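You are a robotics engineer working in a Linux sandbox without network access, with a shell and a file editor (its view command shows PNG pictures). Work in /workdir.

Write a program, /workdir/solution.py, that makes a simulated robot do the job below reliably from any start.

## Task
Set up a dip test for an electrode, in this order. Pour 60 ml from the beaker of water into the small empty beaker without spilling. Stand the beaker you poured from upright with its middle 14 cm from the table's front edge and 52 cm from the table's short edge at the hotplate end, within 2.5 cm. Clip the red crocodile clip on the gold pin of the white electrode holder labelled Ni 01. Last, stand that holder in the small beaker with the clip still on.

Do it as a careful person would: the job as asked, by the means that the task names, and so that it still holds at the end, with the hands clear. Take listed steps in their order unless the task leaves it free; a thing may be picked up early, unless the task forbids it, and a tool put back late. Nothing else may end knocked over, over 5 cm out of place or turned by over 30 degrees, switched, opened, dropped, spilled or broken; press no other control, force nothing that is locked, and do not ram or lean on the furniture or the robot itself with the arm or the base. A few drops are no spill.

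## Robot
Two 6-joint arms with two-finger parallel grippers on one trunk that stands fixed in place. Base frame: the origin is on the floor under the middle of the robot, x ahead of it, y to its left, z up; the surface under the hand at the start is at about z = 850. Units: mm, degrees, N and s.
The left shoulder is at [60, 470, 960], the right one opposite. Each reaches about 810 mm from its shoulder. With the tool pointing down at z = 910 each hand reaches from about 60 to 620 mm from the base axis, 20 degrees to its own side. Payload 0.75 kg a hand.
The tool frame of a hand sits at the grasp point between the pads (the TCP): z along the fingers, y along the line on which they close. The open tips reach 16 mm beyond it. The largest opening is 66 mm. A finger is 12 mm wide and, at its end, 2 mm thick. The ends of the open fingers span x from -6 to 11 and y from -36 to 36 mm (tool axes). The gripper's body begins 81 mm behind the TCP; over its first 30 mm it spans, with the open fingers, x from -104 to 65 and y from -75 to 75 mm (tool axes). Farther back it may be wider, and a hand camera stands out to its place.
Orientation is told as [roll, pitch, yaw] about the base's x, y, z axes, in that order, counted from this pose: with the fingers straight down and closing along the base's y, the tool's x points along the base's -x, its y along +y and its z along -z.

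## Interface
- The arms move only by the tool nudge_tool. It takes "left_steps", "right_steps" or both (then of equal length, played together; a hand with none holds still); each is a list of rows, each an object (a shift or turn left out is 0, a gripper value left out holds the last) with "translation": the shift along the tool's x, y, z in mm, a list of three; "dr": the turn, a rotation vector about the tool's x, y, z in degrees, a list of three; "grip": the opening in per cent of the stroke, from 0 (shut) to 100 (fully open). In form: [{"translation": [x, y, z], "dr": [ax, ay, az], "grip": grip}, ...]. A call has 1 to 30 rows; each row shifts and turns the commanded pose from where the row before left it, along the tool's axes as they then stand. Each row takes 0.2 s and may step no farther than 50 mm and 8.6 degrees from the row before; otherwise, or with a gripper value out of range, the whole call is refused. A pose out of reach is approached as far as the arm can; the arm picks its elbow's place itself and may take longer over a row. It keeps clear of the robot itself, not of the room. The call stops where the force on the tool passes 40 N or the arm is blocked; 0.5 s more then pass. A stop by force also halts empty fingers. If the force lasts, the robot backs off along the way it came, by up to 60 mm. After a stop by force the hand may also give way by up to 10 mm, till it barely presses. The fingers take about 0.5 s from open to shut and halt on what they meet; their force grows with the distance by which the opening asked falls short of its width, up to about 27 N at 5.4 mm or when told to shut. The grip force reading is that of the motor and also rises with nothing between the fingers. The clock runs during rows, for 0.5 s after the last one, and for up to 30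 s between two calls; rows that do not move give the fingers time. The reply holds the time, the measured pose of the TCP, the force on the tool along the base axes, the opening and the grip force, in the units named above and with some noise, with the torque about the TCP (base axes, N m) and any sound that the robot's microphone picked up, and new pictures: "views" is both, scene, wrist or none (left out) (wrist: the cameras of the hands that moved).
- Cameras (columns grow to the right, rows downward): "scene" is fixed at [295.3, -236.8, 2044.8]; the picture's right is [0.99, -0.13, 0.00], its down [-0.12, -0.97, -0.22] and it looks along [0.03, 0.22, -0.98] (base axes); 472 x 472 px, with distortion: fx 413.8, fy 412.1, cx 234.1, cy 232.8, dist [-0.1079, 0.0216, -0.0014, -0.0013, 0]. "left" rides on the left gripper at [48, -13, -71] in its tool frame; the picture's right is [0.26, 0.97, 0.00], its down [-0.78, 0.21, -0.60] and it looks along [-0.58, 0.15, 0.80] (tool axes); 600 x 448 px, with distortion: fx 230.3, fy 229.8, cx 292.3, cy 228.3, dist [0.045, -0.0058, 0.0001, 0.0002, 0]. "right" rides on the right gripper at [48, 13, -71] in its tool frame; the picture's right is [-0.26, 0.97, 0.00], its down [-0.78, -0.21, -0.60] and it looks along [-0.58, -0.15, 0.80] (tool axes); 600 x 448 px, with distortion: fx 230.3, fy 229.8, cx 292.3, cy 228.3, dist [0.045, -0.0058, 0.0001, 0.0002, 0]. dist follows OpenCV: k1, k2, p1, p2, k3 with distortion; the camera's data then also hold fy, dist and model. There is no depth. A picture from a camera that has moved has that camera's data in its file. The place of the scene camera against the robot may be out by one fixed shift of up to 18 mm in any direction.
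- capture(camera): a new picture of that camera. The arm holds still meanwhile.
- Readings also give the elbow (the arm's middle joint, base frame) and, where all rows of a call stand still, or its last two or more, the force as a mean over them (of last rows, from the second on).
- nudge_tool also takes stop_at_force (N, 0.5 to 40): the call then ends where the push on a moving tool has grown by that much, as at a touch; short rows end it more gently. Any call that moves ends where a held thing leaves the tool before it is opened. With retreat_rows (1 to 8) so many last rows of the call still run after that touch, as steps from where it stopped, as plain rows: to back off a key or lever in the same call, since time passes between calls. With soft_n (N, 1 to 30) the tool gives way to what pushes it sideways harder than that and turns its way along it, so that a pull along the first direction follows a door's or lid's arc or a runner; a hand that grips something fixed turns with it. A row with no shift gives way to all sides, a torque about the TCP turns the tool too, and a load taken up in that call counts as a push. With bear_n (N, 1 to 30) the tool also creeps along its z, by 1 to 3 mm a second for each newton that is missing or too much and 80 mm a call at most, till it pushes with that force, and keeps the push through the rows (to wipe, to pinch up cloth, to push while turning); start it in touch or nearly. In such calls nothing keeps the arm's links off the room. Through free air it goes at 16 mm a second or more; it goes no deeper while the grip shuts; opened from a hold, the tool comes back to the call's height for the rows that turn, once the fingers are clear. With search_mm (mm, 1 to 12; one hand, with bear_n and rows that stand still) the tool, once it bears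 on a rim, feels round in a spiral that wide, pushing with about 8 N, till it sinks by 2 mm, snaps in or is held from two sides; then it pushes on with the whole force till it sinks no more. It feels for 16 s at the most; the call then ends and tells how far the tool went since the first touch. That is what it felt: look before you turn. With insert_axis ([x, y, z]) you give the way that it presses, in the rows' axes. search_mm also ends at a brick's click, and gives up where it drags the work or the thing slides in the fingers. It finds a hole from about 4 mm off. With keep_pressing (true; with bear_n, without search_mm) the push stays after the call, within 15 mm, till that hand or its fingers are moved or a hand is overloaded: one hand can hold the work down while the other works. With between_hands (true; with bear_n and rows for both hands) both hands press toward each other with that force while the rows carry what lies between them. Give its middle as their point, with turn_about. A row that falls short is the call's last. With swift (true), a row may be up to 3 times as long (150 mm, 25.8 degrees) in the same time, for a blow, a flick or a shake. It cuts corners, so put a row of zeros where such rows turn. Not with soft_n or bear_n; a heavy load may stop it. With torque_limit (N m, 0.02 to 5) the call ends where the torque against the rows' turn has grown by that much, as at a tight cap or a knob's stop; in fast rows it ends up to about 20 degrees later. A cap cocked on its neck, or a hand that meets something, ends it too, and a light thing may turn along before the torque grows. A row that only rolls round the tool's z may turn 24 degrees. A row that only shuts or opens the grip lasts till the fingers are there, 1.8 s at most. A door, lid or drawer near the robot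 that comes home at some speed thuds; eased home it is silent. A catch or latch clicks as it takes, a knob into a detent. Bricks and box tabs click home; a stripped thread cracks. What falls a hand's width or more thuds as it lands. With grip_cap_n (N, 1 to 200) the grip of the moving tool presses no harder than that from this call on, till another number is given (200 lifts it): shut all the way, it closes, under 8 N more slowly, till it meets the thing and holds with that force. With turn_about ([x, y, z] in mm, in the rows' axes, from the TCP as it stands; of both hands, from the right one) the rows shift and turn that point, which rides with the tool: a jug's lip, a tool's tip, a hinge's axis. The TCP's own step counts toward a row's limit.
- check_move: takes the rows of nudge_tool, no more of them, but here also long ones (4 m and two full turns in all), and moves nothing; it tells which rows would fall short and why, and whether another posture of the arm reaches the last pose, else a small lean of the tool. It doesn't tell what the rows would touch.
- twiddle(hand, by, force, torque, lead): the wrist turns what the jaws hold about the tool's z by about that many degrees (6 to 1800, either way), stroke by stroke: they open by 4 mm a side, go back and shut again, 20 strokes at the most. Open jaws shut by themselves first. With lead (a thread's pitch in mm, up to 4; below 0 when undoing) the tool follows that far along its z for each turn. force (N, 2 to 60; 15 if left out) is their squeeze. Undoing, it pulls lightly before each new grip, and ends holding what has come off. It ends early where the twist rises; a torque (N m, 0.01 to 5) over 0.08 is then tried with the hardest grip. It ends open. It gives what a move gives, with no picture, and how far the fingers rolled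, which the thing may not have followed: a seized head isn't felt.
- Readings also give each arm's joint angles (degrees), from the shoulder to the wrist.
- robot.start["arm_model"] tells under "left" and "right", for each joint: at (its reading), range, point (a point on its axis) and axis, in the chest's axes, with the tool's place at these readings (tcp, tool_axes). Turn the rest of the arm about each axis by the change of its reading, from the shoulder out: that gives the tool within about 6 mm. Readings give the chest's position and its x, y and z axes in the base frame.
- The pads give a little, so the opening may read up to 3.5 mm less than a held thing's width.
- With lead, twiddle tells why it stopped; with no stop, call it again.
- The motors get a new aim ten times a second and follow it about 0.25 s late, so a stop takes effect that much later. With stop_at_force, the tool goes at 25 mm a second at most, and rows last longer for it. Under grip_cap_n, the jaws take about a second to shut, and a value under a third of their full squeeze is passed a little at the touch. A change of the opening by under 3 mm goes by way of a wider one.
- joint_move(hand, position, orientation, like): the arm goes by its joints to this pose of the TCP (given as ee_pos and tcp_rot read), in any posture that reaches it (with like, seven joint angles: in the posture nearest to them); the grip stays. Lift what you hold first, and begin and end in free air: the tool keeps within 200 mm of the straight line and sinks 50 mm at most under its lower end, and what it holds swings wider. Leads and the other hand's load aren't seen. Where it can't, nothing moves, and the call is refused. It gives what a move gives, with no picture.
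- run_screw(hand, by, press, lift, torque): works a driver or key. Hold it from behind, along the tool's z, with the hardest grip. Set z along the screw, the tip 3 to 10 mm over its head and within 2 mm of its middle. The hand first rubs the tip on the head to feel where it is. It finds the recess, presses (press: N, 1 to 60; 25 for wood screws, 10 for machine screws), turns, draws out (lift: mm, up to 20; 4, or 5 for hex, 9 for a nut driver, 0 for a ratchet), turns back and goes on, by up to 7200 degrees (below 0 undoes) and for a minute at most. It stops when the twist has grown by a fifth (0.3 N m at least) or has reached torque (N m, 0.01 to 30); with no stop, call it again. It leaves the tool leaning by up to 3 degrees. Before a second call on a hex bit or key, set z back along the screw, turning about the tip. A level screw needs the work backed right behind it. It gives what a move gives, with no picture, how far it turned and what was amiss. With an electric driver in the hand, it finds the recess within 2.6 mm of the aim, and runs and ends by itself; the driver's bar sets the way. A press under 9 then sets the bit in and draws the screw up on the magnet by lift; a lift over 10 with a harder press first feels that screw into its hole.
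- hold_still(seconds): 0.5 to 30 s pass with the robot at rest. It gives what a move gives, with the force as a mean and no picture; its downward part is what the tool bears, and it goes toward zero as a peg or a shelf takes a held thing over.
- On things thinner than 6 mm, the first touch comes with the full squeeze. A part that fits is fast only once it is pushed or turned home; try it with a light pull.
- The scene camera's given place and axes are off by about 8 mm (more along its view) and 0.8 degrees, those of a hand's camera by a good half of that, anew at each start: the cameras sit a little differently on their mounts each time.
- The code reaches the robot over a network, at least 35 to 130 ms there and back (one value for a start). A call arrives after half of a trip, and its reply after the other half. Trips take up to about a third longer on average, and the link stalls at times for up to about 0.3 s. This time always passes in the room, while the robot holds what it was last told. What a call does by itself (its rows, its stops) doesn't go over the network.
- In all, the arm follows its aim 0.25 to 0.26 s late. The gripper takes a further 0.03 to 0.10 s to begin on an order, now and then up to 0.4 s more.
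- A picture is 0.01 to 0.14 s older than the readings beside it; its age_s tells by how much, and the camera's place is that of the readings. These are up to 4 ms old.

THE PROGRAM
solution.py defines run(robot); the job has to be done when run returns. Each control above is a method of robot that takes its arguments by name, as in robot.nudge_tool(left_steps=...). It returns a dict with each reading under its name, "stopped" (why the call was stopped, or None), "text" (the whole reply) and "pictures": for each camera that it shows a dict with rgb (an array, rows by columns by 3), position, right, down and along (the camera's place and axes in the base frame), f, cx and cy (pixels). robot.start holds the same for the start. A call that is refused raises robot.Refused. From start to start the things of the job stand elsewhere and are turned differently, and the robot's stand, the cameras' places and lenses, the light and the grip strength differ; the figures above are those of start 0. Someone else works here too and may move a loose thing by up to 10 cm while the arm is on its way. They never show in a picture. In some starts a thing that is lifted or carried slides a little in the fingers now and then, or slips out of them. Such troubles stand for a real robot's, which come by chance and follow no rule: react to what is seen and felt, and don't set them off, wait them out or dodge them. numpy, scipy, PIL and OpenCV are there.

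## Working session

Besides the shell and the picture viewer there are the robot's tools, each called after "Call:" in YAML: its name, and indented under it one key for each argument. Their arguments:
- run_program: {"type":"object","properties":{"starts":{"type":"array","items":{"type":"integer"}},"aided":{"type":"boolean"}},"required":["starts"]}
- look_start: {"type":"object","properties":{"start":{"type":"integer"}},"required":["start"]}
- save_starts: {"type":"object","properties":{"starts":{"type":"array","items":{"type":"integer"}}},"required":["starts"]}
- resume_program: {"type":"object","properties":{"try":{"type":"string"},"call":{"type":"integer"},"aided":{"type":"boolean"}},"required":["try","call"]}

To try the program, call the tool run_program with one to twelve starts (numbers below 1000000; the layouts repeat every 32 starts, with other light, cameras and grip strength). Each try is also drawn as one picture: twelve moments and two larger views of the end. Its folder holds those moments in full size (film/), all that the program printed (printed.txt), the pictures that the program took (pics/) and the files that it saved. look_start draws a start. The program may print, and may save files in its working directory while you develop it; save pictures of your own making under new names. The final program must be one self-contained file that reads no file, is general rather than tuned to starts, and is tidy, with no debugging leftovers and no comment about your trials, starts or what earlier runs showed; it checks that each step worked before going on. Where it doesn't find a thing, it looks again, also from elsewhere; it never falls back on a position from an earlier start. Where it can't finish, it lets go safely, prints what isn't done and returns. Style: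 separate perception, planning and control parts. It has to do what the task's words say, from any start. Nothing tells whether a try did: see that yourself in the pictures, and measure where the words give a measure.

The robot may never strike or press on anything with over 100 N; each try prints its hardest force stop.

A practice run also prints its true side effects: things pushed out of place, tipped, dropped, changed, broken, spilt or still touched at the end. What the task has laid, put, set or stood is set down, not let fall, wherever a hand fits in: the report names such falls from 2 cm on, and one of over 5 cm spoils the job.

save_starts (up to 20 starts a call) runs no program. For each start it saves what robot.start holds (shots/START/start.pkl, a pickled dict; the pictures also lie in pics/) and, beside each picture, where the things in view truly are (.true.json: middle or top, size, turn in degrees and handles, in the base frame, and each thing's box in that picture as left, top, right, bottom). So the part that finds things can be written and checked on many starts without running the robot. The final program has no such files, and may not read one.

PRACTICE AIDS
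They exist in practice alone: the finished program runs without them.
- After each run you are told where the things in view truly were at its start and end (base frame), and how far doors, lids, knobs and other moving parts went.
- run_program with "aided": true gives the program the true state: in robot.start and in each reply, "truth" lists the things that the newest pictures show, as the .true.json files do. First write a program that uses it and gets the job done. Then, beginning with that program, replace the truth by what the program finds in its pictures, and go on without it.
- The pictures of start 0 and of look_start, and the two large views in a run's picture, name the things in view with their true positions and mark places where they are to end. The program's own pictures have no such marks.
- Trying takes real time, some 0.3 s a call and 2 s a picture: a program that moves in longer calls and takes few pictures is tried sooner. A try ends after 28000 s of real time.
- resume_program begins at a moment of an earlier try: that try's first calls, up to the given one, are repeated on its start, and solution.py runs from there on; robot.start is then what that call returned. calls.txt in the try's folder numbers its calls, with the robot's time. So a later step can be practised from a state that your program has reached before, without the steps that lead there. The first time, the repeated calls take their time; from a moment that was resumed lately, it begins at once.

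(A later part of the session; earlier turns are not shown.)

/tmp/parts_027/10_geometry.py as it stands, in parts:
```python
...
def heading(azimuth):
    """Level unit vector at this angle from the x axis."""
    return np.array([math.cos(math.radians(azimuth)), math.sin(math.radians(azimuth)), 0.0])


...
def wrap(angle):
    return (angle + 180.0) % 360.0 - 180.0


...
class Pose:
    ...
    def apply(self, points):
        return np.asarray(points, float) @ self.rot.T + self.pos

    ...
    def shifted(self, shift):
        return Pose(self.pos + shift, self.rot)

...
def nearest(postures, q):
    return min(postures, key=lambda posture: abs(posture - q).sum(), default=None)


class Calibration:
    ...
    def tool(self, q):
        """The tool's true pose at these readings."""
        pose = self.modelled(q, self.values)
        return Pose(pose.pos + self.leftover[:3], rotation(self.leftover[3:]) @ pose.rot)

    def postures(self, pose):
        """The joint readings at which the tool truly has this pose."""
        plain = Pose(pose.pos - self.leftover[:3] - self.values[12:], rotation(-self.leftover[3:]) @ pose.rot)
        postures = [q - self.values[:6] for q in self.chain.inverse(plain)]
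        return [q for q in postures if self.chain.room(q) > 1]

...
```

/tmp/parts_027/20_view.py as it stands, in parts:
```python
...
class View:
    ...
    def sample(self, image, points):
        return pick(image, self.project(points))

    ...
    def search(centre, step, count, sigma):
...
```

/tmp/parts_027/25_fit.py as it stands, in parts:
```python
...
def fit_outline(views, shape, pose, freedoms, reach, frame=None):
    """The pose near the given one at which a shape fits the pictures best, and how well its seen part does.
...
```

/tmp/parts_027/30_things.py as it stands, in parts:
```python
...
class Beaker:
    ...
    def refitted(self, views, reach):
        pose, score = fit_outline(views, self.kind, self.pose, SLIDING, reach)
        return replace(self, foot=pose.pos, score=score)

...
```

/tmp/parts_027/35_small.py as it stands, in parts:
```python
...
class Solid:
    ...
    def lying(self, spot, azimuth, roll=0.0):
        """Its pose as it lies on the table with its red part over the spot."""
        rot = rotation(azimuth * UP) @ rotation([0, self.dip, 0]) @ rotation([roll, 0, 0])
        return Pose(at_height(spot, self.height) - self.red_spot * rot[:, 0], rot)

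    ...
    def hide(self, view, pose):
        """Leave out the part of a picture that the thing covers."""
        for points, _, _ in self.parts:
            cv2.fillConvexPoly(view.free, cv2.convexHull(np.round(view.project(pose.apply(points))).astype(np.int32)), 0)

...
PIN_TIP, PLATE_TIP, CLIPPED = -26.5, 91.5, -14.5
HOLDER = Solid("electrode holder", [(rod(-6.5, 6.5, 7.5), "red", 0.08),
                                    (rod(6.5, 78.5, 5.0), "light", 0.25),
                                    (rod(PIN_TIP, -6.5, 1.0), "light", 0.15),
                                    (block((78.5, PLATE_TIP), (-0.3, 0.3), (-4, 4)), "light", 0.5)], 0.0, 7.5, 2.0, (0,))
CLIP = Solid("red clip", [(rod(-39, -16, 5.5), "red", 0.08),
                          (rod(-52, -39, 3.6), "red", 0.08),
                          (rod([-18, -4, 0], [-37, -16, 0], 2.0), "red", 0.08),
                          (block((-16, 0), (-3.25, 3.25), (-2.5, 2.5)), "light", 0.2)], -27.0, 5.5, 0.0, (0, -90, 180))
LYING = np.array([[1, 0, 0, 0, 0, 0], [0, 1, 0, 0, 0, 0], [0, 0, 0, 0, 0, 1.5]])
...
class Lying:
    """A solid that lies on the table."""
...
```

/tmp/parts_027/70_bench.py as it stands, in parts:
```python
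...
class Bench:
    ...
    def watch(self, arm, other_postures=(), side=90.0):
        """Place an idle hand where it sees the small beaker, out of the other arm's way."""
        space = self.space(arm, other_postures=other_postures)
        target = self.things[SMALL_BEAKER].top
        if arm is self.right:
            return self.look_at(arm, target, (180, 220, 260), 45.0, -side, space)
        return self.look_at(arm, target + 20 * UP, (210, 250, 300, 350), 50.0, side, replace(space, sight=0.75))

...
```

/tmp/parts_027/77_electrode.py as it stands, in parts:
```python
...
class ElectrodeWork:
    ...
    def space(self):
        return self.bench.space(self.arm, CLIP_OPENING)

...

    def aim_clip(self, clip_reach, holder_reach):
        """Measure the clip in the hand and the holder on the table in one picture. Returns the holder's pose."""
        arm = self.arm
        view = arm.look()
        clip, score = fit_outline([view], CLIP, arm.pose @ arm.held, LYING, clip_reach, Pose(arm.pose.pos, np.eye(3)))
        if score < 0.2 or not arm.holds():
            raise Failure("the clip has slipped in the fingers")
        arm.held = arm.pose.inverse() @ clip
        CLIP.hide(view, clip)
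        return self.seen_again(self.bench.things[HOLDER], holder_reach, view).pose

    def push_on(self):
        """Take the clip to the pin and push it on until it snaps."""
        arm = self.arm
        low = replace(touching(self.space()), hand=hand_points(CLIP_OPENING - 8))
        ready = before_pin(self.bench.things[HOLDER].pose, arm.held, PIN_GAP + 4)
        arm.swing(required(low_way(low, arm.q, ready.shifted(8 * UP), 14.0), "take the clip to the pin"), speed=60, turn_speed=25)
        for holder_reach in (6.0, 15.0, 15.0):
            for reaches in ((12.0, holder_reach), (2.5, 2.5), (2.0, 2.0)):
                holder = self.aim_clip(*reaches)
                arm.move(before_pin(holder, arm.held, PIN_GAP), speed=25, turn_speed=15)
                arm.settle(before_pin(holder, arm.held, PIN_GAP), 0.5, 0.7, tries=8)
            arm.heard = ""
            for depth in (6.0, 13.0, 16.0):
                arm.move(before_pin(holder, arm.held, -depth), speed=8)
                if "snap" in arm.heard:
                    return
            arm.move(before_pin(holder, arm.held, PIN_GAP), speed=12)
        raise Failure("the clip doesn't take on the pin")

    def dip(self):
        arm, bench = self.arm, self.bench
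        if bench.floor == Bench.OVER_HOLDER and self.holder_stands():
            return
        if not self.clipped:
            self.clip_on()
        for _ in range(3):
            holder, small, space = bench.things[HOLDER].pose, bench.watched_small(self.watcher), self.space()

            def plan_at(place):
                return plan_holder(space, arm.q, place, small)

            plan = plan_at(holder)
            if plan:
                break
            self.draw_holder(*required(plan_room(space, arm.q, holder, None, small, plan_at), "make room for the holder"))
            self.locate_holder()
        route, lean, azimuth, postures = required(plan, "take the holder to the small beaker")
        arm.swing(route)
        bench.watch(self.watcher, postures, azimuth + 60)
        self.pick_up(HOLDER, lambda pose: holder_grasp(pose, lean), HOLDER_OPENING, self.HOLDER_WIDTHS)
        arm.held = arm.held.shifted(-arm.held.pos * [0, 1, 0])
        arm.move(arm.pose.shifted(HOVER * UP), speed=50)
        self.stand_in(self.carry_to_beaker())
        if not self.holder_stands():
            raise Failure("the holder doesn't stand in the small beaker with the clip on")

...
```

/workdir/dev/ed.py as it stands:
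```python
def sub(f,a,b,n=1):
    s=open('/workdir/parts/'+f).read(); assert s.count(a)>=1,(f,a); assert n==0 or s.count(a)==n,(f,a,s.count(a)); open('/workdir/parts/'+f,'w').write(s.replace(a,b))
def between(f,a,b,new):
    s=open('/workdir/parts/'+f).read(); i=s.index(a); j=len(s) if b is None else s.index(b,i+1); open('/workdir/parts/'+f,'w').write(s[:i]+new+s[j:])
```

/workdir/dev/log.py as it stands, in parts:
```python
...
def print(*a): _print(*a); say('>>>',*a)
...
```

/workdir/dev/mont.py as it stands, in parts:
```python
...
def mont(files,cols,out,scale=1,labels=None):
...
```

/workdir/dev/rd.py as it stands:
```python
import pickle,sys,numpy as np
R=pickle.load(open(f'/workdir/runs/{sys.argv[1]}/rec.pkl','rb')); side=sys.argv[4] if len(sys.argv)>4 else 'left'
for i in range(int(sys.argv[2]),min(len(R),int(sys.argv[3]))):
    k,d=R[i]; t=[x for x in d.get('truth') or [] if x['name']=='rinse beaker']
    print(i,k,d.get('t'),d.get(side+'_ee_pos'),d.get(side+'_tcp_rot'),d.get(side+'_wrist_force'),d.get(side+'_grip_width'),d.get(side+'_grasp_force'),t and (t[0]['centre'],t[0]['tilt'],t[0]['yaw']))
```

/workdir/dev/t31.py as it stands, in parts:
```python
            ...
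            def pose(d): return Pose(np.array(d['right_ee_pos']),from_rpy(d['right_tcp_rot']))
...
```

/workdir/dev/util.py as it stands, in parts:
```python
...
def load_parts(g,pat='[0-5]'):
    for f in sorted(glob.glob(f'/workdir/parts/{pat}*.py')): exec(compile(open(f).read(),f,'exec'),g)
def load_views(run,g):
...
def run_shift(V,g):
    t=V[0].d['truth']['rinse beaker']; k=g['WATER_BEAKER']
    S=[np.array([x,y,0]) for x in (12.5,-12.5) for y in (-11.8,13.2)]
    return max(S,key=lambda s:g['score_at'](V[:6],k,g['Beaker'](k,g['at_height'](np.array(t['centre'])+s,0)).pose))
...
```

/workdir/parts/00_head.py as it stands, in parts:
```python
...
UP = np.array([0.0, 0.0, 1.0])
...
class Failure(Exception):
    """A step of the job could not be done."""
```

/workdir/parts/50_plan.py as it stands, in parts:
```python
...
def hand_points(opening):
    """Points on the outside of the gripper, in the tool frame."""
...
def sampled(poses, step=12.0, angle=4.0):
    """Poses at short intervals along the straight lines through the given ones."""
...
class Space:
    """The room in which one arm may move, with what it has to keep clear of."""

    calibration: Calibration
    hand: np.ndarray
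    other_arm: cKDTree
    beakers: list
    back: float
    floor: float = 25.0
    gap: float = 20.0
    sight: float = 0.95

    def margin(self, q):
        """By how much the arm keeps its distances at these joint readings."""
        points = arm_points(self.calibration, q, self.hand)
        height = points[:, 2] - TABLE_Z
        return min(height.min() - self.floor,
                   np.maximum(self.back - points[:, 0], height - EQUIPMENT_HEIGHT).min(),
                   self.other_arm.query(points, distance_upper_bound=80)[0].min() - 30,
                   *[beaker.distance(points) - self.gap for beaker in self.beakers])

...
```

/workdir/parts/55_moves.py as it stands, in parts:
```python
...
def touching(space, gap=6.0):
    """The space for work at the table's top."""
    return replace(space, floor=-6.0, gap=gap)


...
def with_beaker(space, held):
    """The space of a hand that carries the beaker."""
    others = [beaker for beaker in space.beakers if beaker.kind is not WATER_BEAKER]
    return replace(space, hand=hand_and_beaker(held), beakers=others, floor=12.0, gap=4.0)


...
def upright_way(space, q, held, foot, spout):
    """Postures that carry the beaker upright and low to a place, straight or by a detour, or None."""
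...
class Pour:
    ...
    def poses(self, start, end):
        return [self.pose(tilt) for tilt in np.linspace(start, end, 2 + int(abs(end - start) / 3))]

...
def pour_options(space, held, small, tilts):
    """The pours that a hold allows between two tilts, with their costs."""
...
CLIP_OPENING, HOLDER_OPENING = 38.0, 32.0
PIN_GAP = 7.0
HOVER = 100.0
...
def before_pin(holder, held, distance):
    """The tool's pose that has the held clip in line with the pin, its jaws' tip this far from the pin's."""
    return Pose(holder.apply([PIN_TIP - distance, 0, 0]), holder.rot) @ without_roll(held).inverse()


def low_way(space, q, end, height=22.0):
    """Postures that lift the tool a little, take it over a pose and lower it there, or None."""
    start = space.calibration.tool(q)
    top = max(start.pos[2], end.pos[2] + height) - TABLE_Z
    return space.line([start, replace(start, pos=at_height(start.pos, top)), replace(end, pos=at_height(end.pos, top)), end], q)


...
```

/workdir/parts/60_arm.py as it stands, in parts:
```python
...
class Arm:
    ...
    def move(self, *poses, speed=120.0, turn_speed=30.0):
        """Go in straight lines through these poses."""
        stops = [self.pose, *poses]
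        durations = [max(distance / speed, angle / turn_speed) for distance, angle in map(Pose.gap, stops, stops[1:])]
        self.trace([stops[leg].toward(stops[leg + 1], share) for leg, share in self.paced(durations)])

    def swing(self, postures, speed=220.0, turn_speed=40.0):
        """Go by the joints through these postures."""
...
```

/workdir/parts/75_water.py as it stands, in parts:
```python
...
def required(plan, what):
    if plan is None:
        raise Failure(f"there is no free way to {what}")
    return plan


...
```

```bash
cd /workdir && cat > /tmp/a.py <<'E'
import pickle,numpy as np,sys
for run,idx in (('027_start152',(85,86,87,89,90,92,93,104,105)),('027_start109',(72,73,74,75,76)),('027_start96',(65,66)),('027_start143',(61,62))):
    V=pickle.load(open(f'runs/{run}/views.pkl','rb'))
    for i in idx:
        t=V[i]['truth']; print(run,i,V[i]['n'],V[i]['opening'],[(t[k]['centre'],t[k]['tilt'],t[k]['yaw']) for k in ('electrode holder','red crocodile clip')])
print(t['red crocodile clip'])
E
python /tmp/a.py; python dev/rd.py 027_start152 294 302 right;  python dev/rd.py 027_start152 328 336 right; python dev/rd.py 027_start152 411 416 right
```

```text
027_start152 85 278 21.3 [([441.0, -90.0, 856.0], 88, -90.0), ([347.0, -96.0, 861.0], 88, -90.0)]
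027_start152 86 287 21.3 [([441.0, -90.0, 856.0], 88, -90.0), ([349.0, -97.0, 860.0], 88, -91.0)]
027_start152 87 301 21.3 [([457.0, -88.0, 856.0], 88, -89.0), ([348.0, -97.0, 859.0], 88, -90.0)]
027_start152 89 321 21.3 [([457.0, -88.0, 856.0], 88, -89.0), ([362.0, -95.0, 861.0], 88, -91.0)]
027_start152 90 335 21.3 [([468.0, -88.0, 856.0], 88, -90.0), ([362.0, -94.0, 862.0], 88, -91.0)]
027_start152 92 355 21.3 [([468.0, -88.0, 856.0], 88, -90.0), ([373.0, -94.0, 860.0], 88, -91.0)]
027_start152 93 368 66.0 [([476.0, -89.0, 856.0], 88, -89.0), ([376.0, -93.0, 857.0], 90, -89.0)]
027_start152 104 406 18.3 [([476.0, -89.0, 856.0], 88, -89.0), ([382.0, -95.0, 860.0], 88, -90.0)]
027_start152 105 421 66.0 [([476.0, -90.0, 857.0], 88, -90.0), ([402.0, -95.0, 860.0], 88, -91.0)]
027_start109 72 226 21.0 [([451.0, -118.0, 857.0], 88, -90.0), ([359.0, -127.0, 859.0], 88, -89.0)]
027_start109 73 240 21.0 [([443.0, -117.0, 858.0], 86, -91.0), ([360.0, -125.0, 860.0], 88, -89.0)]
027_start109 74 250 21.0 [([436.0, -117.0, 856.0], 88, -89.0), ([355.0, -125.0, 859.0], 88, -90.0)]
027_start109 75 260 21.0 [([436.0, -117.0, 856.0], 88, -89.0), ([350.0, -125.0, 859.0], 88, -89.0)]
027_start109 76 271 65.8 [([443.0, -119.0, 857.0], 88, -91.0), ([369.0, -125.0, 860.0], 88, -90.0)]
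027_start96 65 176 21.3 [([391.0, -90.0, 856.0], 88, -90.0), ([297.0, -96.0, 859.0], 88, -90.0)]
027_start96 66 189 65.9 [([391.0, -90.0, 857.0], 88, -90.0), ([317.0, -96.0, 859.0], 88, -90.0)]
027_start143 61 185 21.3 [([441.0, -140.0, 856.0], 88, -90.0), ([348.0, -146.0, 860.0], 88, -90.0)]
027_start143 62 203 66.0 [([442.0, -139.0, 857.0], 90, -90.0), ([368.0, -145.0, 858.0], 90, -90.0)]
{'name': 'red crocodile clip', 'centre': [368.0, -145.0, 858.0], 'size': [23.0, 11.0, 52.0], 'yaw': -90.0, 'tilt': 90, 'foot_top_z': [852.0, 865.0]}
294 nudge_tool 466.4 [346.1, -93.5, 869.9] [-1.1, -10.5, 3.0] [10.0, 14.3, -3.0] 21.3 32.5 ([386.0, 174.0, 892.0], 0, -151.0)
295 nudge_tool 467.2 [344.4, -93.8, 869.8] [-1.3, -10.2, 3.2] [0.6, 0.2, -7.7] 21.3 33.0 ([386.0, 174.0, 892.0], 0, -151.0)
296 nudge_tool 468.0 [345.4, -94.1, 870.4] [-1.3, -10.2, 3.2] [0.7, 2.3, -8.1] 21.3 32.4 ([386.0, 174.0, 892.0], 0, -151.0)
297 nudge_tool 470.9 [357.4, -94.4, 869.4] [-1.6, -10.2, 3.2] [-10.8, -14.0, 0.3] 21.3 33.6 ([386.0, 174.0, 892.0], 0, -151.0)
298 nudge_tool 472.9 [366.0, -92.4, 869.6] [-1.2, -10.5, 3.2] [-12.1, -15.3, -0.6] 21.3 33.1 ([386.0, 174.0, 892.0], 0, -151.0)
299 nudge_tool 474.1 [368.5, -93.1, 869.2] [-1.3, -10.4, 3.1] [-11.5, -14.6, -0.6] 21.3 33.1 ([386.0, 174.0, 892.0], 0, -151.0)
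300 nudge_tool 477.3 [345.9, -93.5, 869.4] [-1.3, -10.5, 3.5] [11.1, 16.3, -3.6] 21.3 32.8 ([386.0, 174.0, 892.0], 0, -151.0)
301 capture None None None None None None ([386.0, 174.0, 892.0], 0, -151.0)
328 nudge_tool 500.1 [359.2, -91.2, 870.5] [-1.5, -10.1, 3.2] [-1.1, -1.6, -9.6] 21.3 33.3 ([386.0, 174.0, 892.0], 0, -151.0)
329 nudge_tool 500.9 [359.5, -90.6, 871.9] [-1.2, -10.4, 3.2] [13.3, 16.2, -2.5] 21.3 33.1 ([386.0, 174.0, 892.0], 0, -151.0)
330 nudge_tool 501.7 [360.0, -92.4, 870.8] [-1.3, -10.2, 3.2] [3.4, 5.0, 5.4] 21.3 33.5 ([386.0, 174.0, 892.0], 0, -151.0)
331 nudge_tool 504.6 [372.4, -90.5, 869.6] [-1.3, -10.3, 3.1] [-12.2, -14.8, -1.3] 21.3 33.1 ([386.0, 174.0, 892.0], 0, -151.0)
332 nudge_tool 506.4 [378.6, -90.8, 870.0] [-1.4, -10.4, 3.2] [-10.8, -16.2, 0.2] 21.3 32.9 ([386.0, 174.0, 892.0], 0, -151.0)
333 nudge_tool 507.9 [381.6, -90.9, 869.8] [-1.3, -10.4, 3.0] [-9.6, -12.2, 0.8] 21.3 33.1 ([386.0, 174.0, 892.0], 0, -151.0)
334 nudge_tool 511.0 [359.0, -91.3, 871.4] [-1.2, -10.3, 3.2] [12.1, 17.0, -2.2] 21.3 32.9 ([386.0, 174.0, 892.0], 0, -151.0)
335 capture None None None None None None ([386.0, 174.0, 892.0], 0, -151.0)
411 nudge_tool 595.1 [381.7, -88.2, 871.9] [-1.7, -10.0, 20.0] [7.2, 9.8, -5.0] 18.3 32.8 ([386.0, 174.0, 892.0], 0, -151.0)
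412 nudge_tool 596.0 [381.9, -88.2, 872.2] [-1.8, -10.1, 20.3] [4.0, 5.5, -6.6] 18.3 33.1 ([386.0, 174.0, 892.0], 0, -151.0)
413 nudge_tool 598.8 [396.0, -87.1, 872.3] [-1.6, -10.3, 20.0] [-12.2, -14.7, -1.0] 18.3 32.8 ([386.0, 174.0, 892.0], 0, -151.0)
414 nudge_tool 600.7 [401.4, -88.0, 871.5] [-1.6, -10.3, 20.0] [-12.0, -14.9, -0.7] 18.3 33.3 ([386.0, 174.0, 892.0], 0, -151.0)
415 nudge_tool 601.7 [403.0, -88.8, 871.3] [-1.4, -10.0, 19.5] [-12.7, -15.4, -0.5] 38.1 0.0 ([386.0, 174.0, 892.0], 0, -151.0)
```

```bash
cd /workdir && cat > dev/t32.py <<'E'
import sys,re,glob; sys.path.insert(0,'/workdir/dev')
from util import *; from mont import mont
load_parts(globals())
np.set_printoptions(precision=1,suppress=True,linewidth=200,sign=' ')
ims=[];names=[]
for f in sorted(glob.glob('runs/027*/log.txt')):
    L=open(f).read().split('\n'); run=f.split('/')[1]; V=None
    for i,l in enumerate(L):
        if 'aim clip (2.0' in l:
            V=V or load_views(run,globals()); S=run_shift(V,globals())
            k=int(re.search(r'v(\d+)',l).group(1)); v=V[k]; tool=Pose(*v.d['tool'])
            clip,sc=fit_outline([v],CLIP,tool@Pose(*v.d['held']),LYING,2.,Pose(tool.pos,np.eye(3)))
            CLIP.hide(v,clip)
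            t=v.d['truth']['electrode holder']; az=t['yaw']+90 if t['yaw']<0 else t['yaw']-95
            h=Lying(HOLDER,HOLDER.lying(np.array(t['centre'])+S-32.5*heading(az),az)).refitted([v],4.).refitted([v],2.)
            ys=np.arange(-9,9.01,.1)
            def rect(pose,xs): return v.sample(v.rgb.astype(np.float32),pose.apply(np.array([[[x,y,0] for y in ys] for x in xs])))
            a=rect(clip,np.arange(-14,3,.1)); b=rect(h.pose,np.arange(PIN_TIP-3,PIN_TIP+12,.1))
            im=(255*(np.vstack([a,b])/255)**.7).astype(np.uint8)[...,::-1].copy(); im[::4,90]=(0,255,0); im[::8,80]=im[::8,100]=(255,0,0); im[140,::4]=im[200,::4]=(0,255,0)
            ims.append(im); names.append(run[-3:]+(' ok' if 'snap' in L[i+1] else ' MISS'))
mont(ims,8,'/workdir/view/a.png',1.1,names)
E
python dev/t32.py
```

```text
(no output)
```

View /workdir/view/a.png

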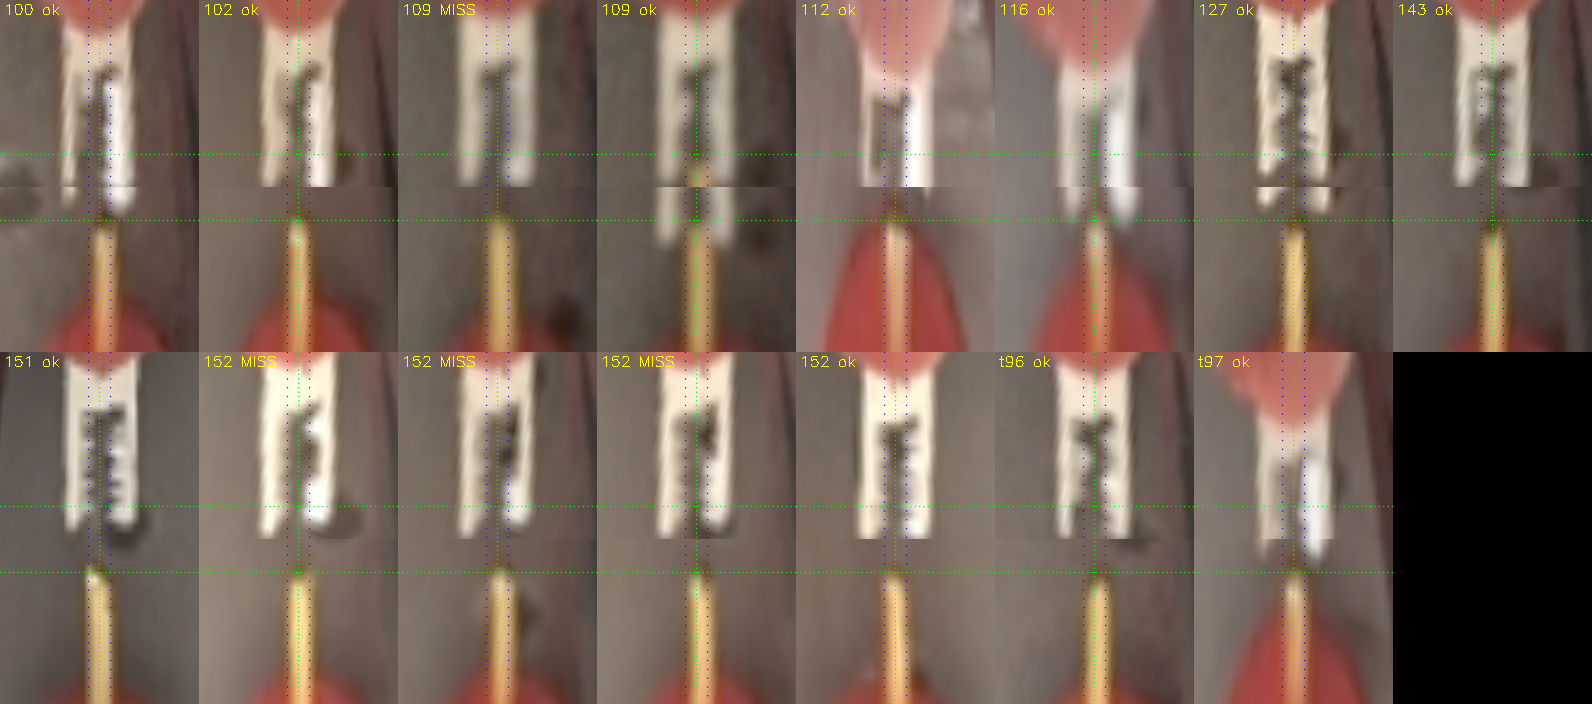

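```bash
cd /workdir && python - <<'E'
import sys; sys.path.insert(0,'/workdir/dev')
from ed import *
sub('77_electrode.py','def aim_clip(self, clip_reach, holder_reach):','def aim_clip(self, holder_reach):')
sub('77_electrode.py','LYING, clip_reach, Pose(','LYING, 12.0, Pose(')
between('77_electrode.py','    def push_on(self):','    def dip(self):','''    def push_on(self):
        """Take the clip to the pin and push it on until it snaps. Short steps one way keep the joints' play taken up."""
        arm = self.arm
        low = replace(touching(self.space()), hand=hand_points(CLIP_OPENING - 8))
        ready = before_pin(self.bench.things[HOLDER].pose, arm.held, PIN_GAP)
        arm.swing(required(low_way(low, arm.q, ready.shifted(8 * UP), 14.0), "take the clip to the pin"), speed=60, turn_speed=25)
        for aside, first_reach in ((0.0, 6.0), (0.9, 15.0), (-0.9, 15.0)):
            for gap, reach in ((PIN_GAP, first_reach), (PIN_GAP - 3, 3.0), (PIN_GAP - 6, 2.0)):
                holder = self.aim_clip(reach)
                holder = holder.shifted(aside * holder.rot[:, 1])
                arm.move(before_pin(holder, arm.held, gap), speed=15, turn_speed=15)
            arm.heard = ""
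            for gap in np.arange(PIN_GAP - 9, -17.0, -3.0):
                arm.move(before_pin(holder, arm.held, gap), speed=8)
                if "snap" in arm.heard:
                    return
            arm.move(before_pin(holder, arm.held, PIN_GAP + 2), speed=12)
        raise Failure("the clip doesn't take on the pin")

''')
sub('55_moves.py','PIN_GAP = 7.0','PIN_GAP = 14.0')
E
grep -n "PIN_GAP" parts/*.py | cut -c1-60; python - <<'E'
import numpy as np; print(np.arange(14-9,-17.0,-3.0))
E
(python dev/t13.py 0 > /tmp/p0 2>&1 & python dev/t13.py 1 > /tmp/p1 2>&1; wait); cat /tmp/p0 /tmp/p1 | cut -d'|' -f2 | cut -c1-170 | tr '\n' ';'; ./build.sh
```

```text
parts/55_moves.py:237:PIN_GAP = 14.0
parts/55_moves.py:293:        ready, pushed = before_pin(hol
parts/77_electrode.py:104:        ready = before_pin(self.be
parts/77_electrode.py:107:            for gap, reach in ((PI
parts/77_electrode.py:112:            for gap in np.arange(P
parts/77_electrode.py:116:            arm.move(before_pin(ho
[  5.   2.  -1.  -4.  -7. -10. -13. -16.]
 0.1s [ 63.5 132. ] clip 10 holder (33, 85) ; 0.1s [-17.5 154. ] clip 10 holder (33, 85) ; 2.2s [-35.5  71. ] clip None holder None ('room', array([ 20.34, -22.05]), array([60.53,  0.  , 13.83])); 0.1s [62.5 57. ] clip 20 holder (33, 85) ; 0.1s [62.5 69. ] clip 10 holder (33, 85) ; 0.1s [-91.5 156. ] clip 30 holder (33, 85) ; 0.1s [ 43.5 134. ] clip 10 holder (33, 85) ; 0.1s [ 23.5 162. ] clip 10 holder (33, 85) ; 0.1s [ 18.5 100. ] clip 30 holder (33, 85) ; 0.1s [-18.5 164. ] clip 10 holder (33, 85) ; 0.1s [57.5 64. ] clip 30 holder (33, 85) ; 0.1s [ 16.5 110. ] clip 30 holder (33, 85) ; 0.1s [-26.5 171. ] clip 10 holder (33, 85) ; 0.1s [-86.5 171. ] clip 20 holder (33, 85) ; 0.1s [ 54.5 122. ] clip 20 holder (33, 85) ; 0.1s [-50.5 115.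 ] clip 10 holder (33, 85) ; 0.1s [  2.5 186. ] clip 30 holder (33, 85) ; 0.1s [-15.5 116. ] clip 10 holder (33, 85) ; 0.1s [24.5 99. ] clip 10 holder (33, 85) ; 0.1s [ 16.5 111. ] clip 10 holder (33, 85) ; 0.1s [ 28.5 174. ] clip 10 holder (33, 85) ; 0.1s [  4.5 154. ] clip 10 holder (33, 85) ; 2.5s [ 1.5 70. ] clip 10 holder None ('room', array([ 11.31, -27.79]), array([63.58,  0.  , 12.03])); 0.1s [-48.5 170. ] clip 10 holder (33, 85) ; 0.1s [ 34.5 106. ] clip 10 holder (33, 85) ; 0.1s [-37.5 108. ] clip 30 holder (33, 85) ; 0.1s [-15.5 126. ] clip 10 holder (33, 85) ; 0.1s [-84.5 115. ] clip 10 holder (33, 85) ; 0.1s [ 64.5 113. ] clip 10 holder (33, 85) ; 0.1s [  0.5 175. ] clip 10 holder (33, 85) ; 0.1s [ 40.5 158. ] clip 10 holder (33, 85) ; 0.1s [27.5 64. ] clip 10 holder (33, 85) ;2347 solution.py
```

```bash
cd /workdir && sed -n 20,66p runs/027_start152/log.txt | grep -v "refit\|spout" | cut -c1-200; python dev/rd.py 027_start152 103 107
```

```text
[36] plan_pour 0.0s NONE
[36] plan_turn 3.1s [np.float64(-119.62552311327718)]
[53] grasped beaker of water 60.0 [29.6  1.1 16.9]
[64]   touched down: asked 35.4, foot at 19.2 [ 2.4  0.6 -0.5]
[78]   water small beaker v23 0.0 tilt 0
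[78] located left small beaker 0.33 err [ 0.1  0.3 -0.5] tilt 0.0/0 az -166/-167.0 ml 0.0
[84]   water beaker of water v26 149.7 tilt 0
[84] located left beaker of water 0.36 err [0.7 0.5 0. ] tilt 0.0/0 az -146/-144.0 ml 149.7
[84] plan_pour 0.8s [('dir', -150, 'hold', np.float64(38.0), 45)]
[101] grasped beaker of water 60.0 [32.5  0.1 19.5]
[105]   hold pour/carry_to_pour/check_hold v32 holes [23, 122] 0.37 err [-0.2  2.5  0.1] tilt 0.4/0 az -146/-145.0 
[106] plan_pour_from_hand 0.2s NONE
[106] >>> Could not pour 60 ml into the small beaker: there is no free way to pour.
[115]   touched down: asked 35.0, foot at 0.4 [ 3.2 -1.1 -4.2]
[129]   water small beaker v37 0.0 tilt 0
[129] located left small beaker 0.32 err [-0.1  0.2 -0.5] tilt 0.0/0 az -164/-167.0 ml 0.0
[135]   water beaker of water v40 149.4 tilt 0
[135] located left beaker of water 0.36 err [-0.1  0.6  0. ] tilt 0.0/0 az -146/-145.0 ml 149.4
[135] plan_pour 0.8s [('dir', -150, 'hold', np.float64(38.0), 45)]
103 nudge_tool 201.4 [488.4, 209.5, 920.8] [-5.7, -63.6, -93.1] [0.1, -1.9, -10.4] 60.0 33.1 ([488.0, 201.0, 911.0], 0, -145.0)
104 capture None None None None None None ([489.0, 201.0, 911.0], 0, -145.0)
105 capture None None None None None None ([489.0, 201.0, 911.0], 0, -145.0)
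106 capture None None None None None None ([489.0, 201.0, 911.0], 0, -145.0)
```

```bash
cd /workdir && mkdir -p /tmp/rp && cat /tmp/parts_027/*.py dev/dev_common.py dev/log.py > /tmp/rp/s.py && cat >> /tmp/rp/s.py <<'E'
REPLAY=('027_start152',106)
def plan_pour_from_hand(space,q,held,small,tilts):
    _print('q',q,space.calibration.leftover)
    for cost,pour in pour_options(space,held,small,tilts):
        sp=with_beaker(space,held)
        carry=upright_way(replace(sp,gap=8.0),q,held,(pour.pose(0)@held).pos,pour.direction)
        _print(pour.direction,cost,bool(carry))
        if abs(wrap(pour.direction+150))<20:
            qq=q
            for pose in sampled([space.calibration.tool(q),pour.pose(0)])+pour.poses(0,tilts[1]+6)[::3]:
                n=nearest(space.calibration.postures(pose),qq); qq=qq if n is None else n
                _print('   ',n,n is not None and replace(sp,gap=2).margin(n))
    raise SystemExit
class R: Refused=KeyError
run(R())
E
cd /tmp/rp && python s.py 2>&1 | tail -45
```

```text
    [  10.4   33.8   90.1 -111.8  -75.    62.1] 6.796207210901798
    [  11.8   33.8   90.  -111.4  -74.4   62.4] 6.968070679715424
    [  13.2   33.8   89.9 -111.   -73.7   62.7] 7.139974456001596
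    [  14.6   33.9   89.7 -110.6  -73.1   63. ] 7.311915744268049
    [  16.    34.1   89.4 -110.2  -72.5   63.4] 7.483891745812798
    [  17.4   34.3   89.1 -109.8  -71.9   63.9] 7.655899658964927
    [  18.8   34.5   88.6 -109.5  -71.3   64.3] 7.827936679324239
    [  20.2   34.8   88.1 -109.2  -70.7   64.8] 8.000000000000227
    [  20.2   34.8   88.1 -109.2  -70.7   64.8] 8.000000000000227
    [  22.5   30.2   91.5 -113.3  -63.7   63.3] 8.0
    [  25.4   26.    94.9 -117.7  -56.2   62.6] 8.000000000000114
    [  28.9   21.6   98.1 -123.5  -48.7   64. ] 4.521787980772813
    [  32.    18.2  100.1 -131.1  -41.9   67.1] 3.8689050775851817
    [  34.8   15.9  101.9 -140.5  -35.3   71.6] 3.2430577577323945
    [  38.1   14.1  103.9 -153.4  -29.    79.9] -0.6265884336925573
    [  41.7   12.5  105.6 -172.7  -24.4   94.7] -0.06771262369957398
-135 4.124288741407 True
    [  10.4   33.8   90.1 -111.8  -75.    62.1] 6.796207210901798
    [  11.7   32.1   93.1 -109.9  -72.    61.8] 6.996503534101748
    [  13.2   30.6   96.  -107.8  -69.    61.6] 7.196989378279909
    [  14.8   29.1   98.7 -105.6  -66.    61.3] 7.397623452318953
    [  16.4   27.7  101.3 -103.2  -63.    61. ] 7.598364304274128
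    [  18.2   26.4  103.6 -100.7  -60.    60.6] 7.7991703663499266
    [ 20.   25.1 105.9 -98.  -57.   60.1] 8.000000000000114
    [ 20.   25.1 105.9 -98.  -57.   60.1] 8.000000000000114
    [  23.2   21.2  107.3 -103.3  -49.4   61.6] 8.000000000000114
    [  26.9   17.8  108.5 -110.1  -41.5   64.9] 8.0
    [  31.4   14.6  109.1 -120.8  -34.2   72.5] 4.521787980772969
    [  35.2   12.3  109.1 -136.5  -28.9   84.4] 3.8689050775855724
    [  38.6   11.1  109.  -156.3  -25.4   99.8] 4.463911939051344
    [ 42.3  10.6 109.   -0.   20.9 -60.8] 2.1147572567027595
    [ 46.3  10.4 108.7 -22.5  23.6 -42.6] -4.3158245604819925
-120 4.24064796427052 True
-105 4.41268078305436 True
-90 4.124288741407 True
-75 4.124288741407 True
-60 4.124288741407 True
-45 4.124288741407 True
-30 4.124288741407 True
-15 4.647446522812313 False
120 inf False
135 inf False
150 inf False
165 inf False
calls 106 views 34
```

```bash
cd /workdir && python - <<'E'
import sys; sys.path.insert(0,'/workdir/dev')
from ed import *
sub('50_plan.py','    gap: float = 20.0\n','    gap: float = 20.0\n    apart: float = 30.0\n')
sub('50_plan.py','[0].min() - 30,','[0].min() - self.apart,')
sub('70_bench.py','space = self.space(arm, other_postures=other_postures)\n','space = replace(self.space(arm, other_postures=other_postures), apart=42.0)\n')
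E
./build.sh; rm -rf /tmp/parts_034; cp -r parts /tmp/parts_034; cat dev/last.sh
```

```text
2348 solution.py
r=$(ls /workdir/runs | tail -1); n=$(python -c "import pickle;print(len(pickle.load(open('/workdir/runs/$r/views.pkl','rb'))))")
python /workdir/dev/sv.py $r 3 1.3 100 40 500 340 -- $((n-4)) $((n-2)) $((n-1))
```

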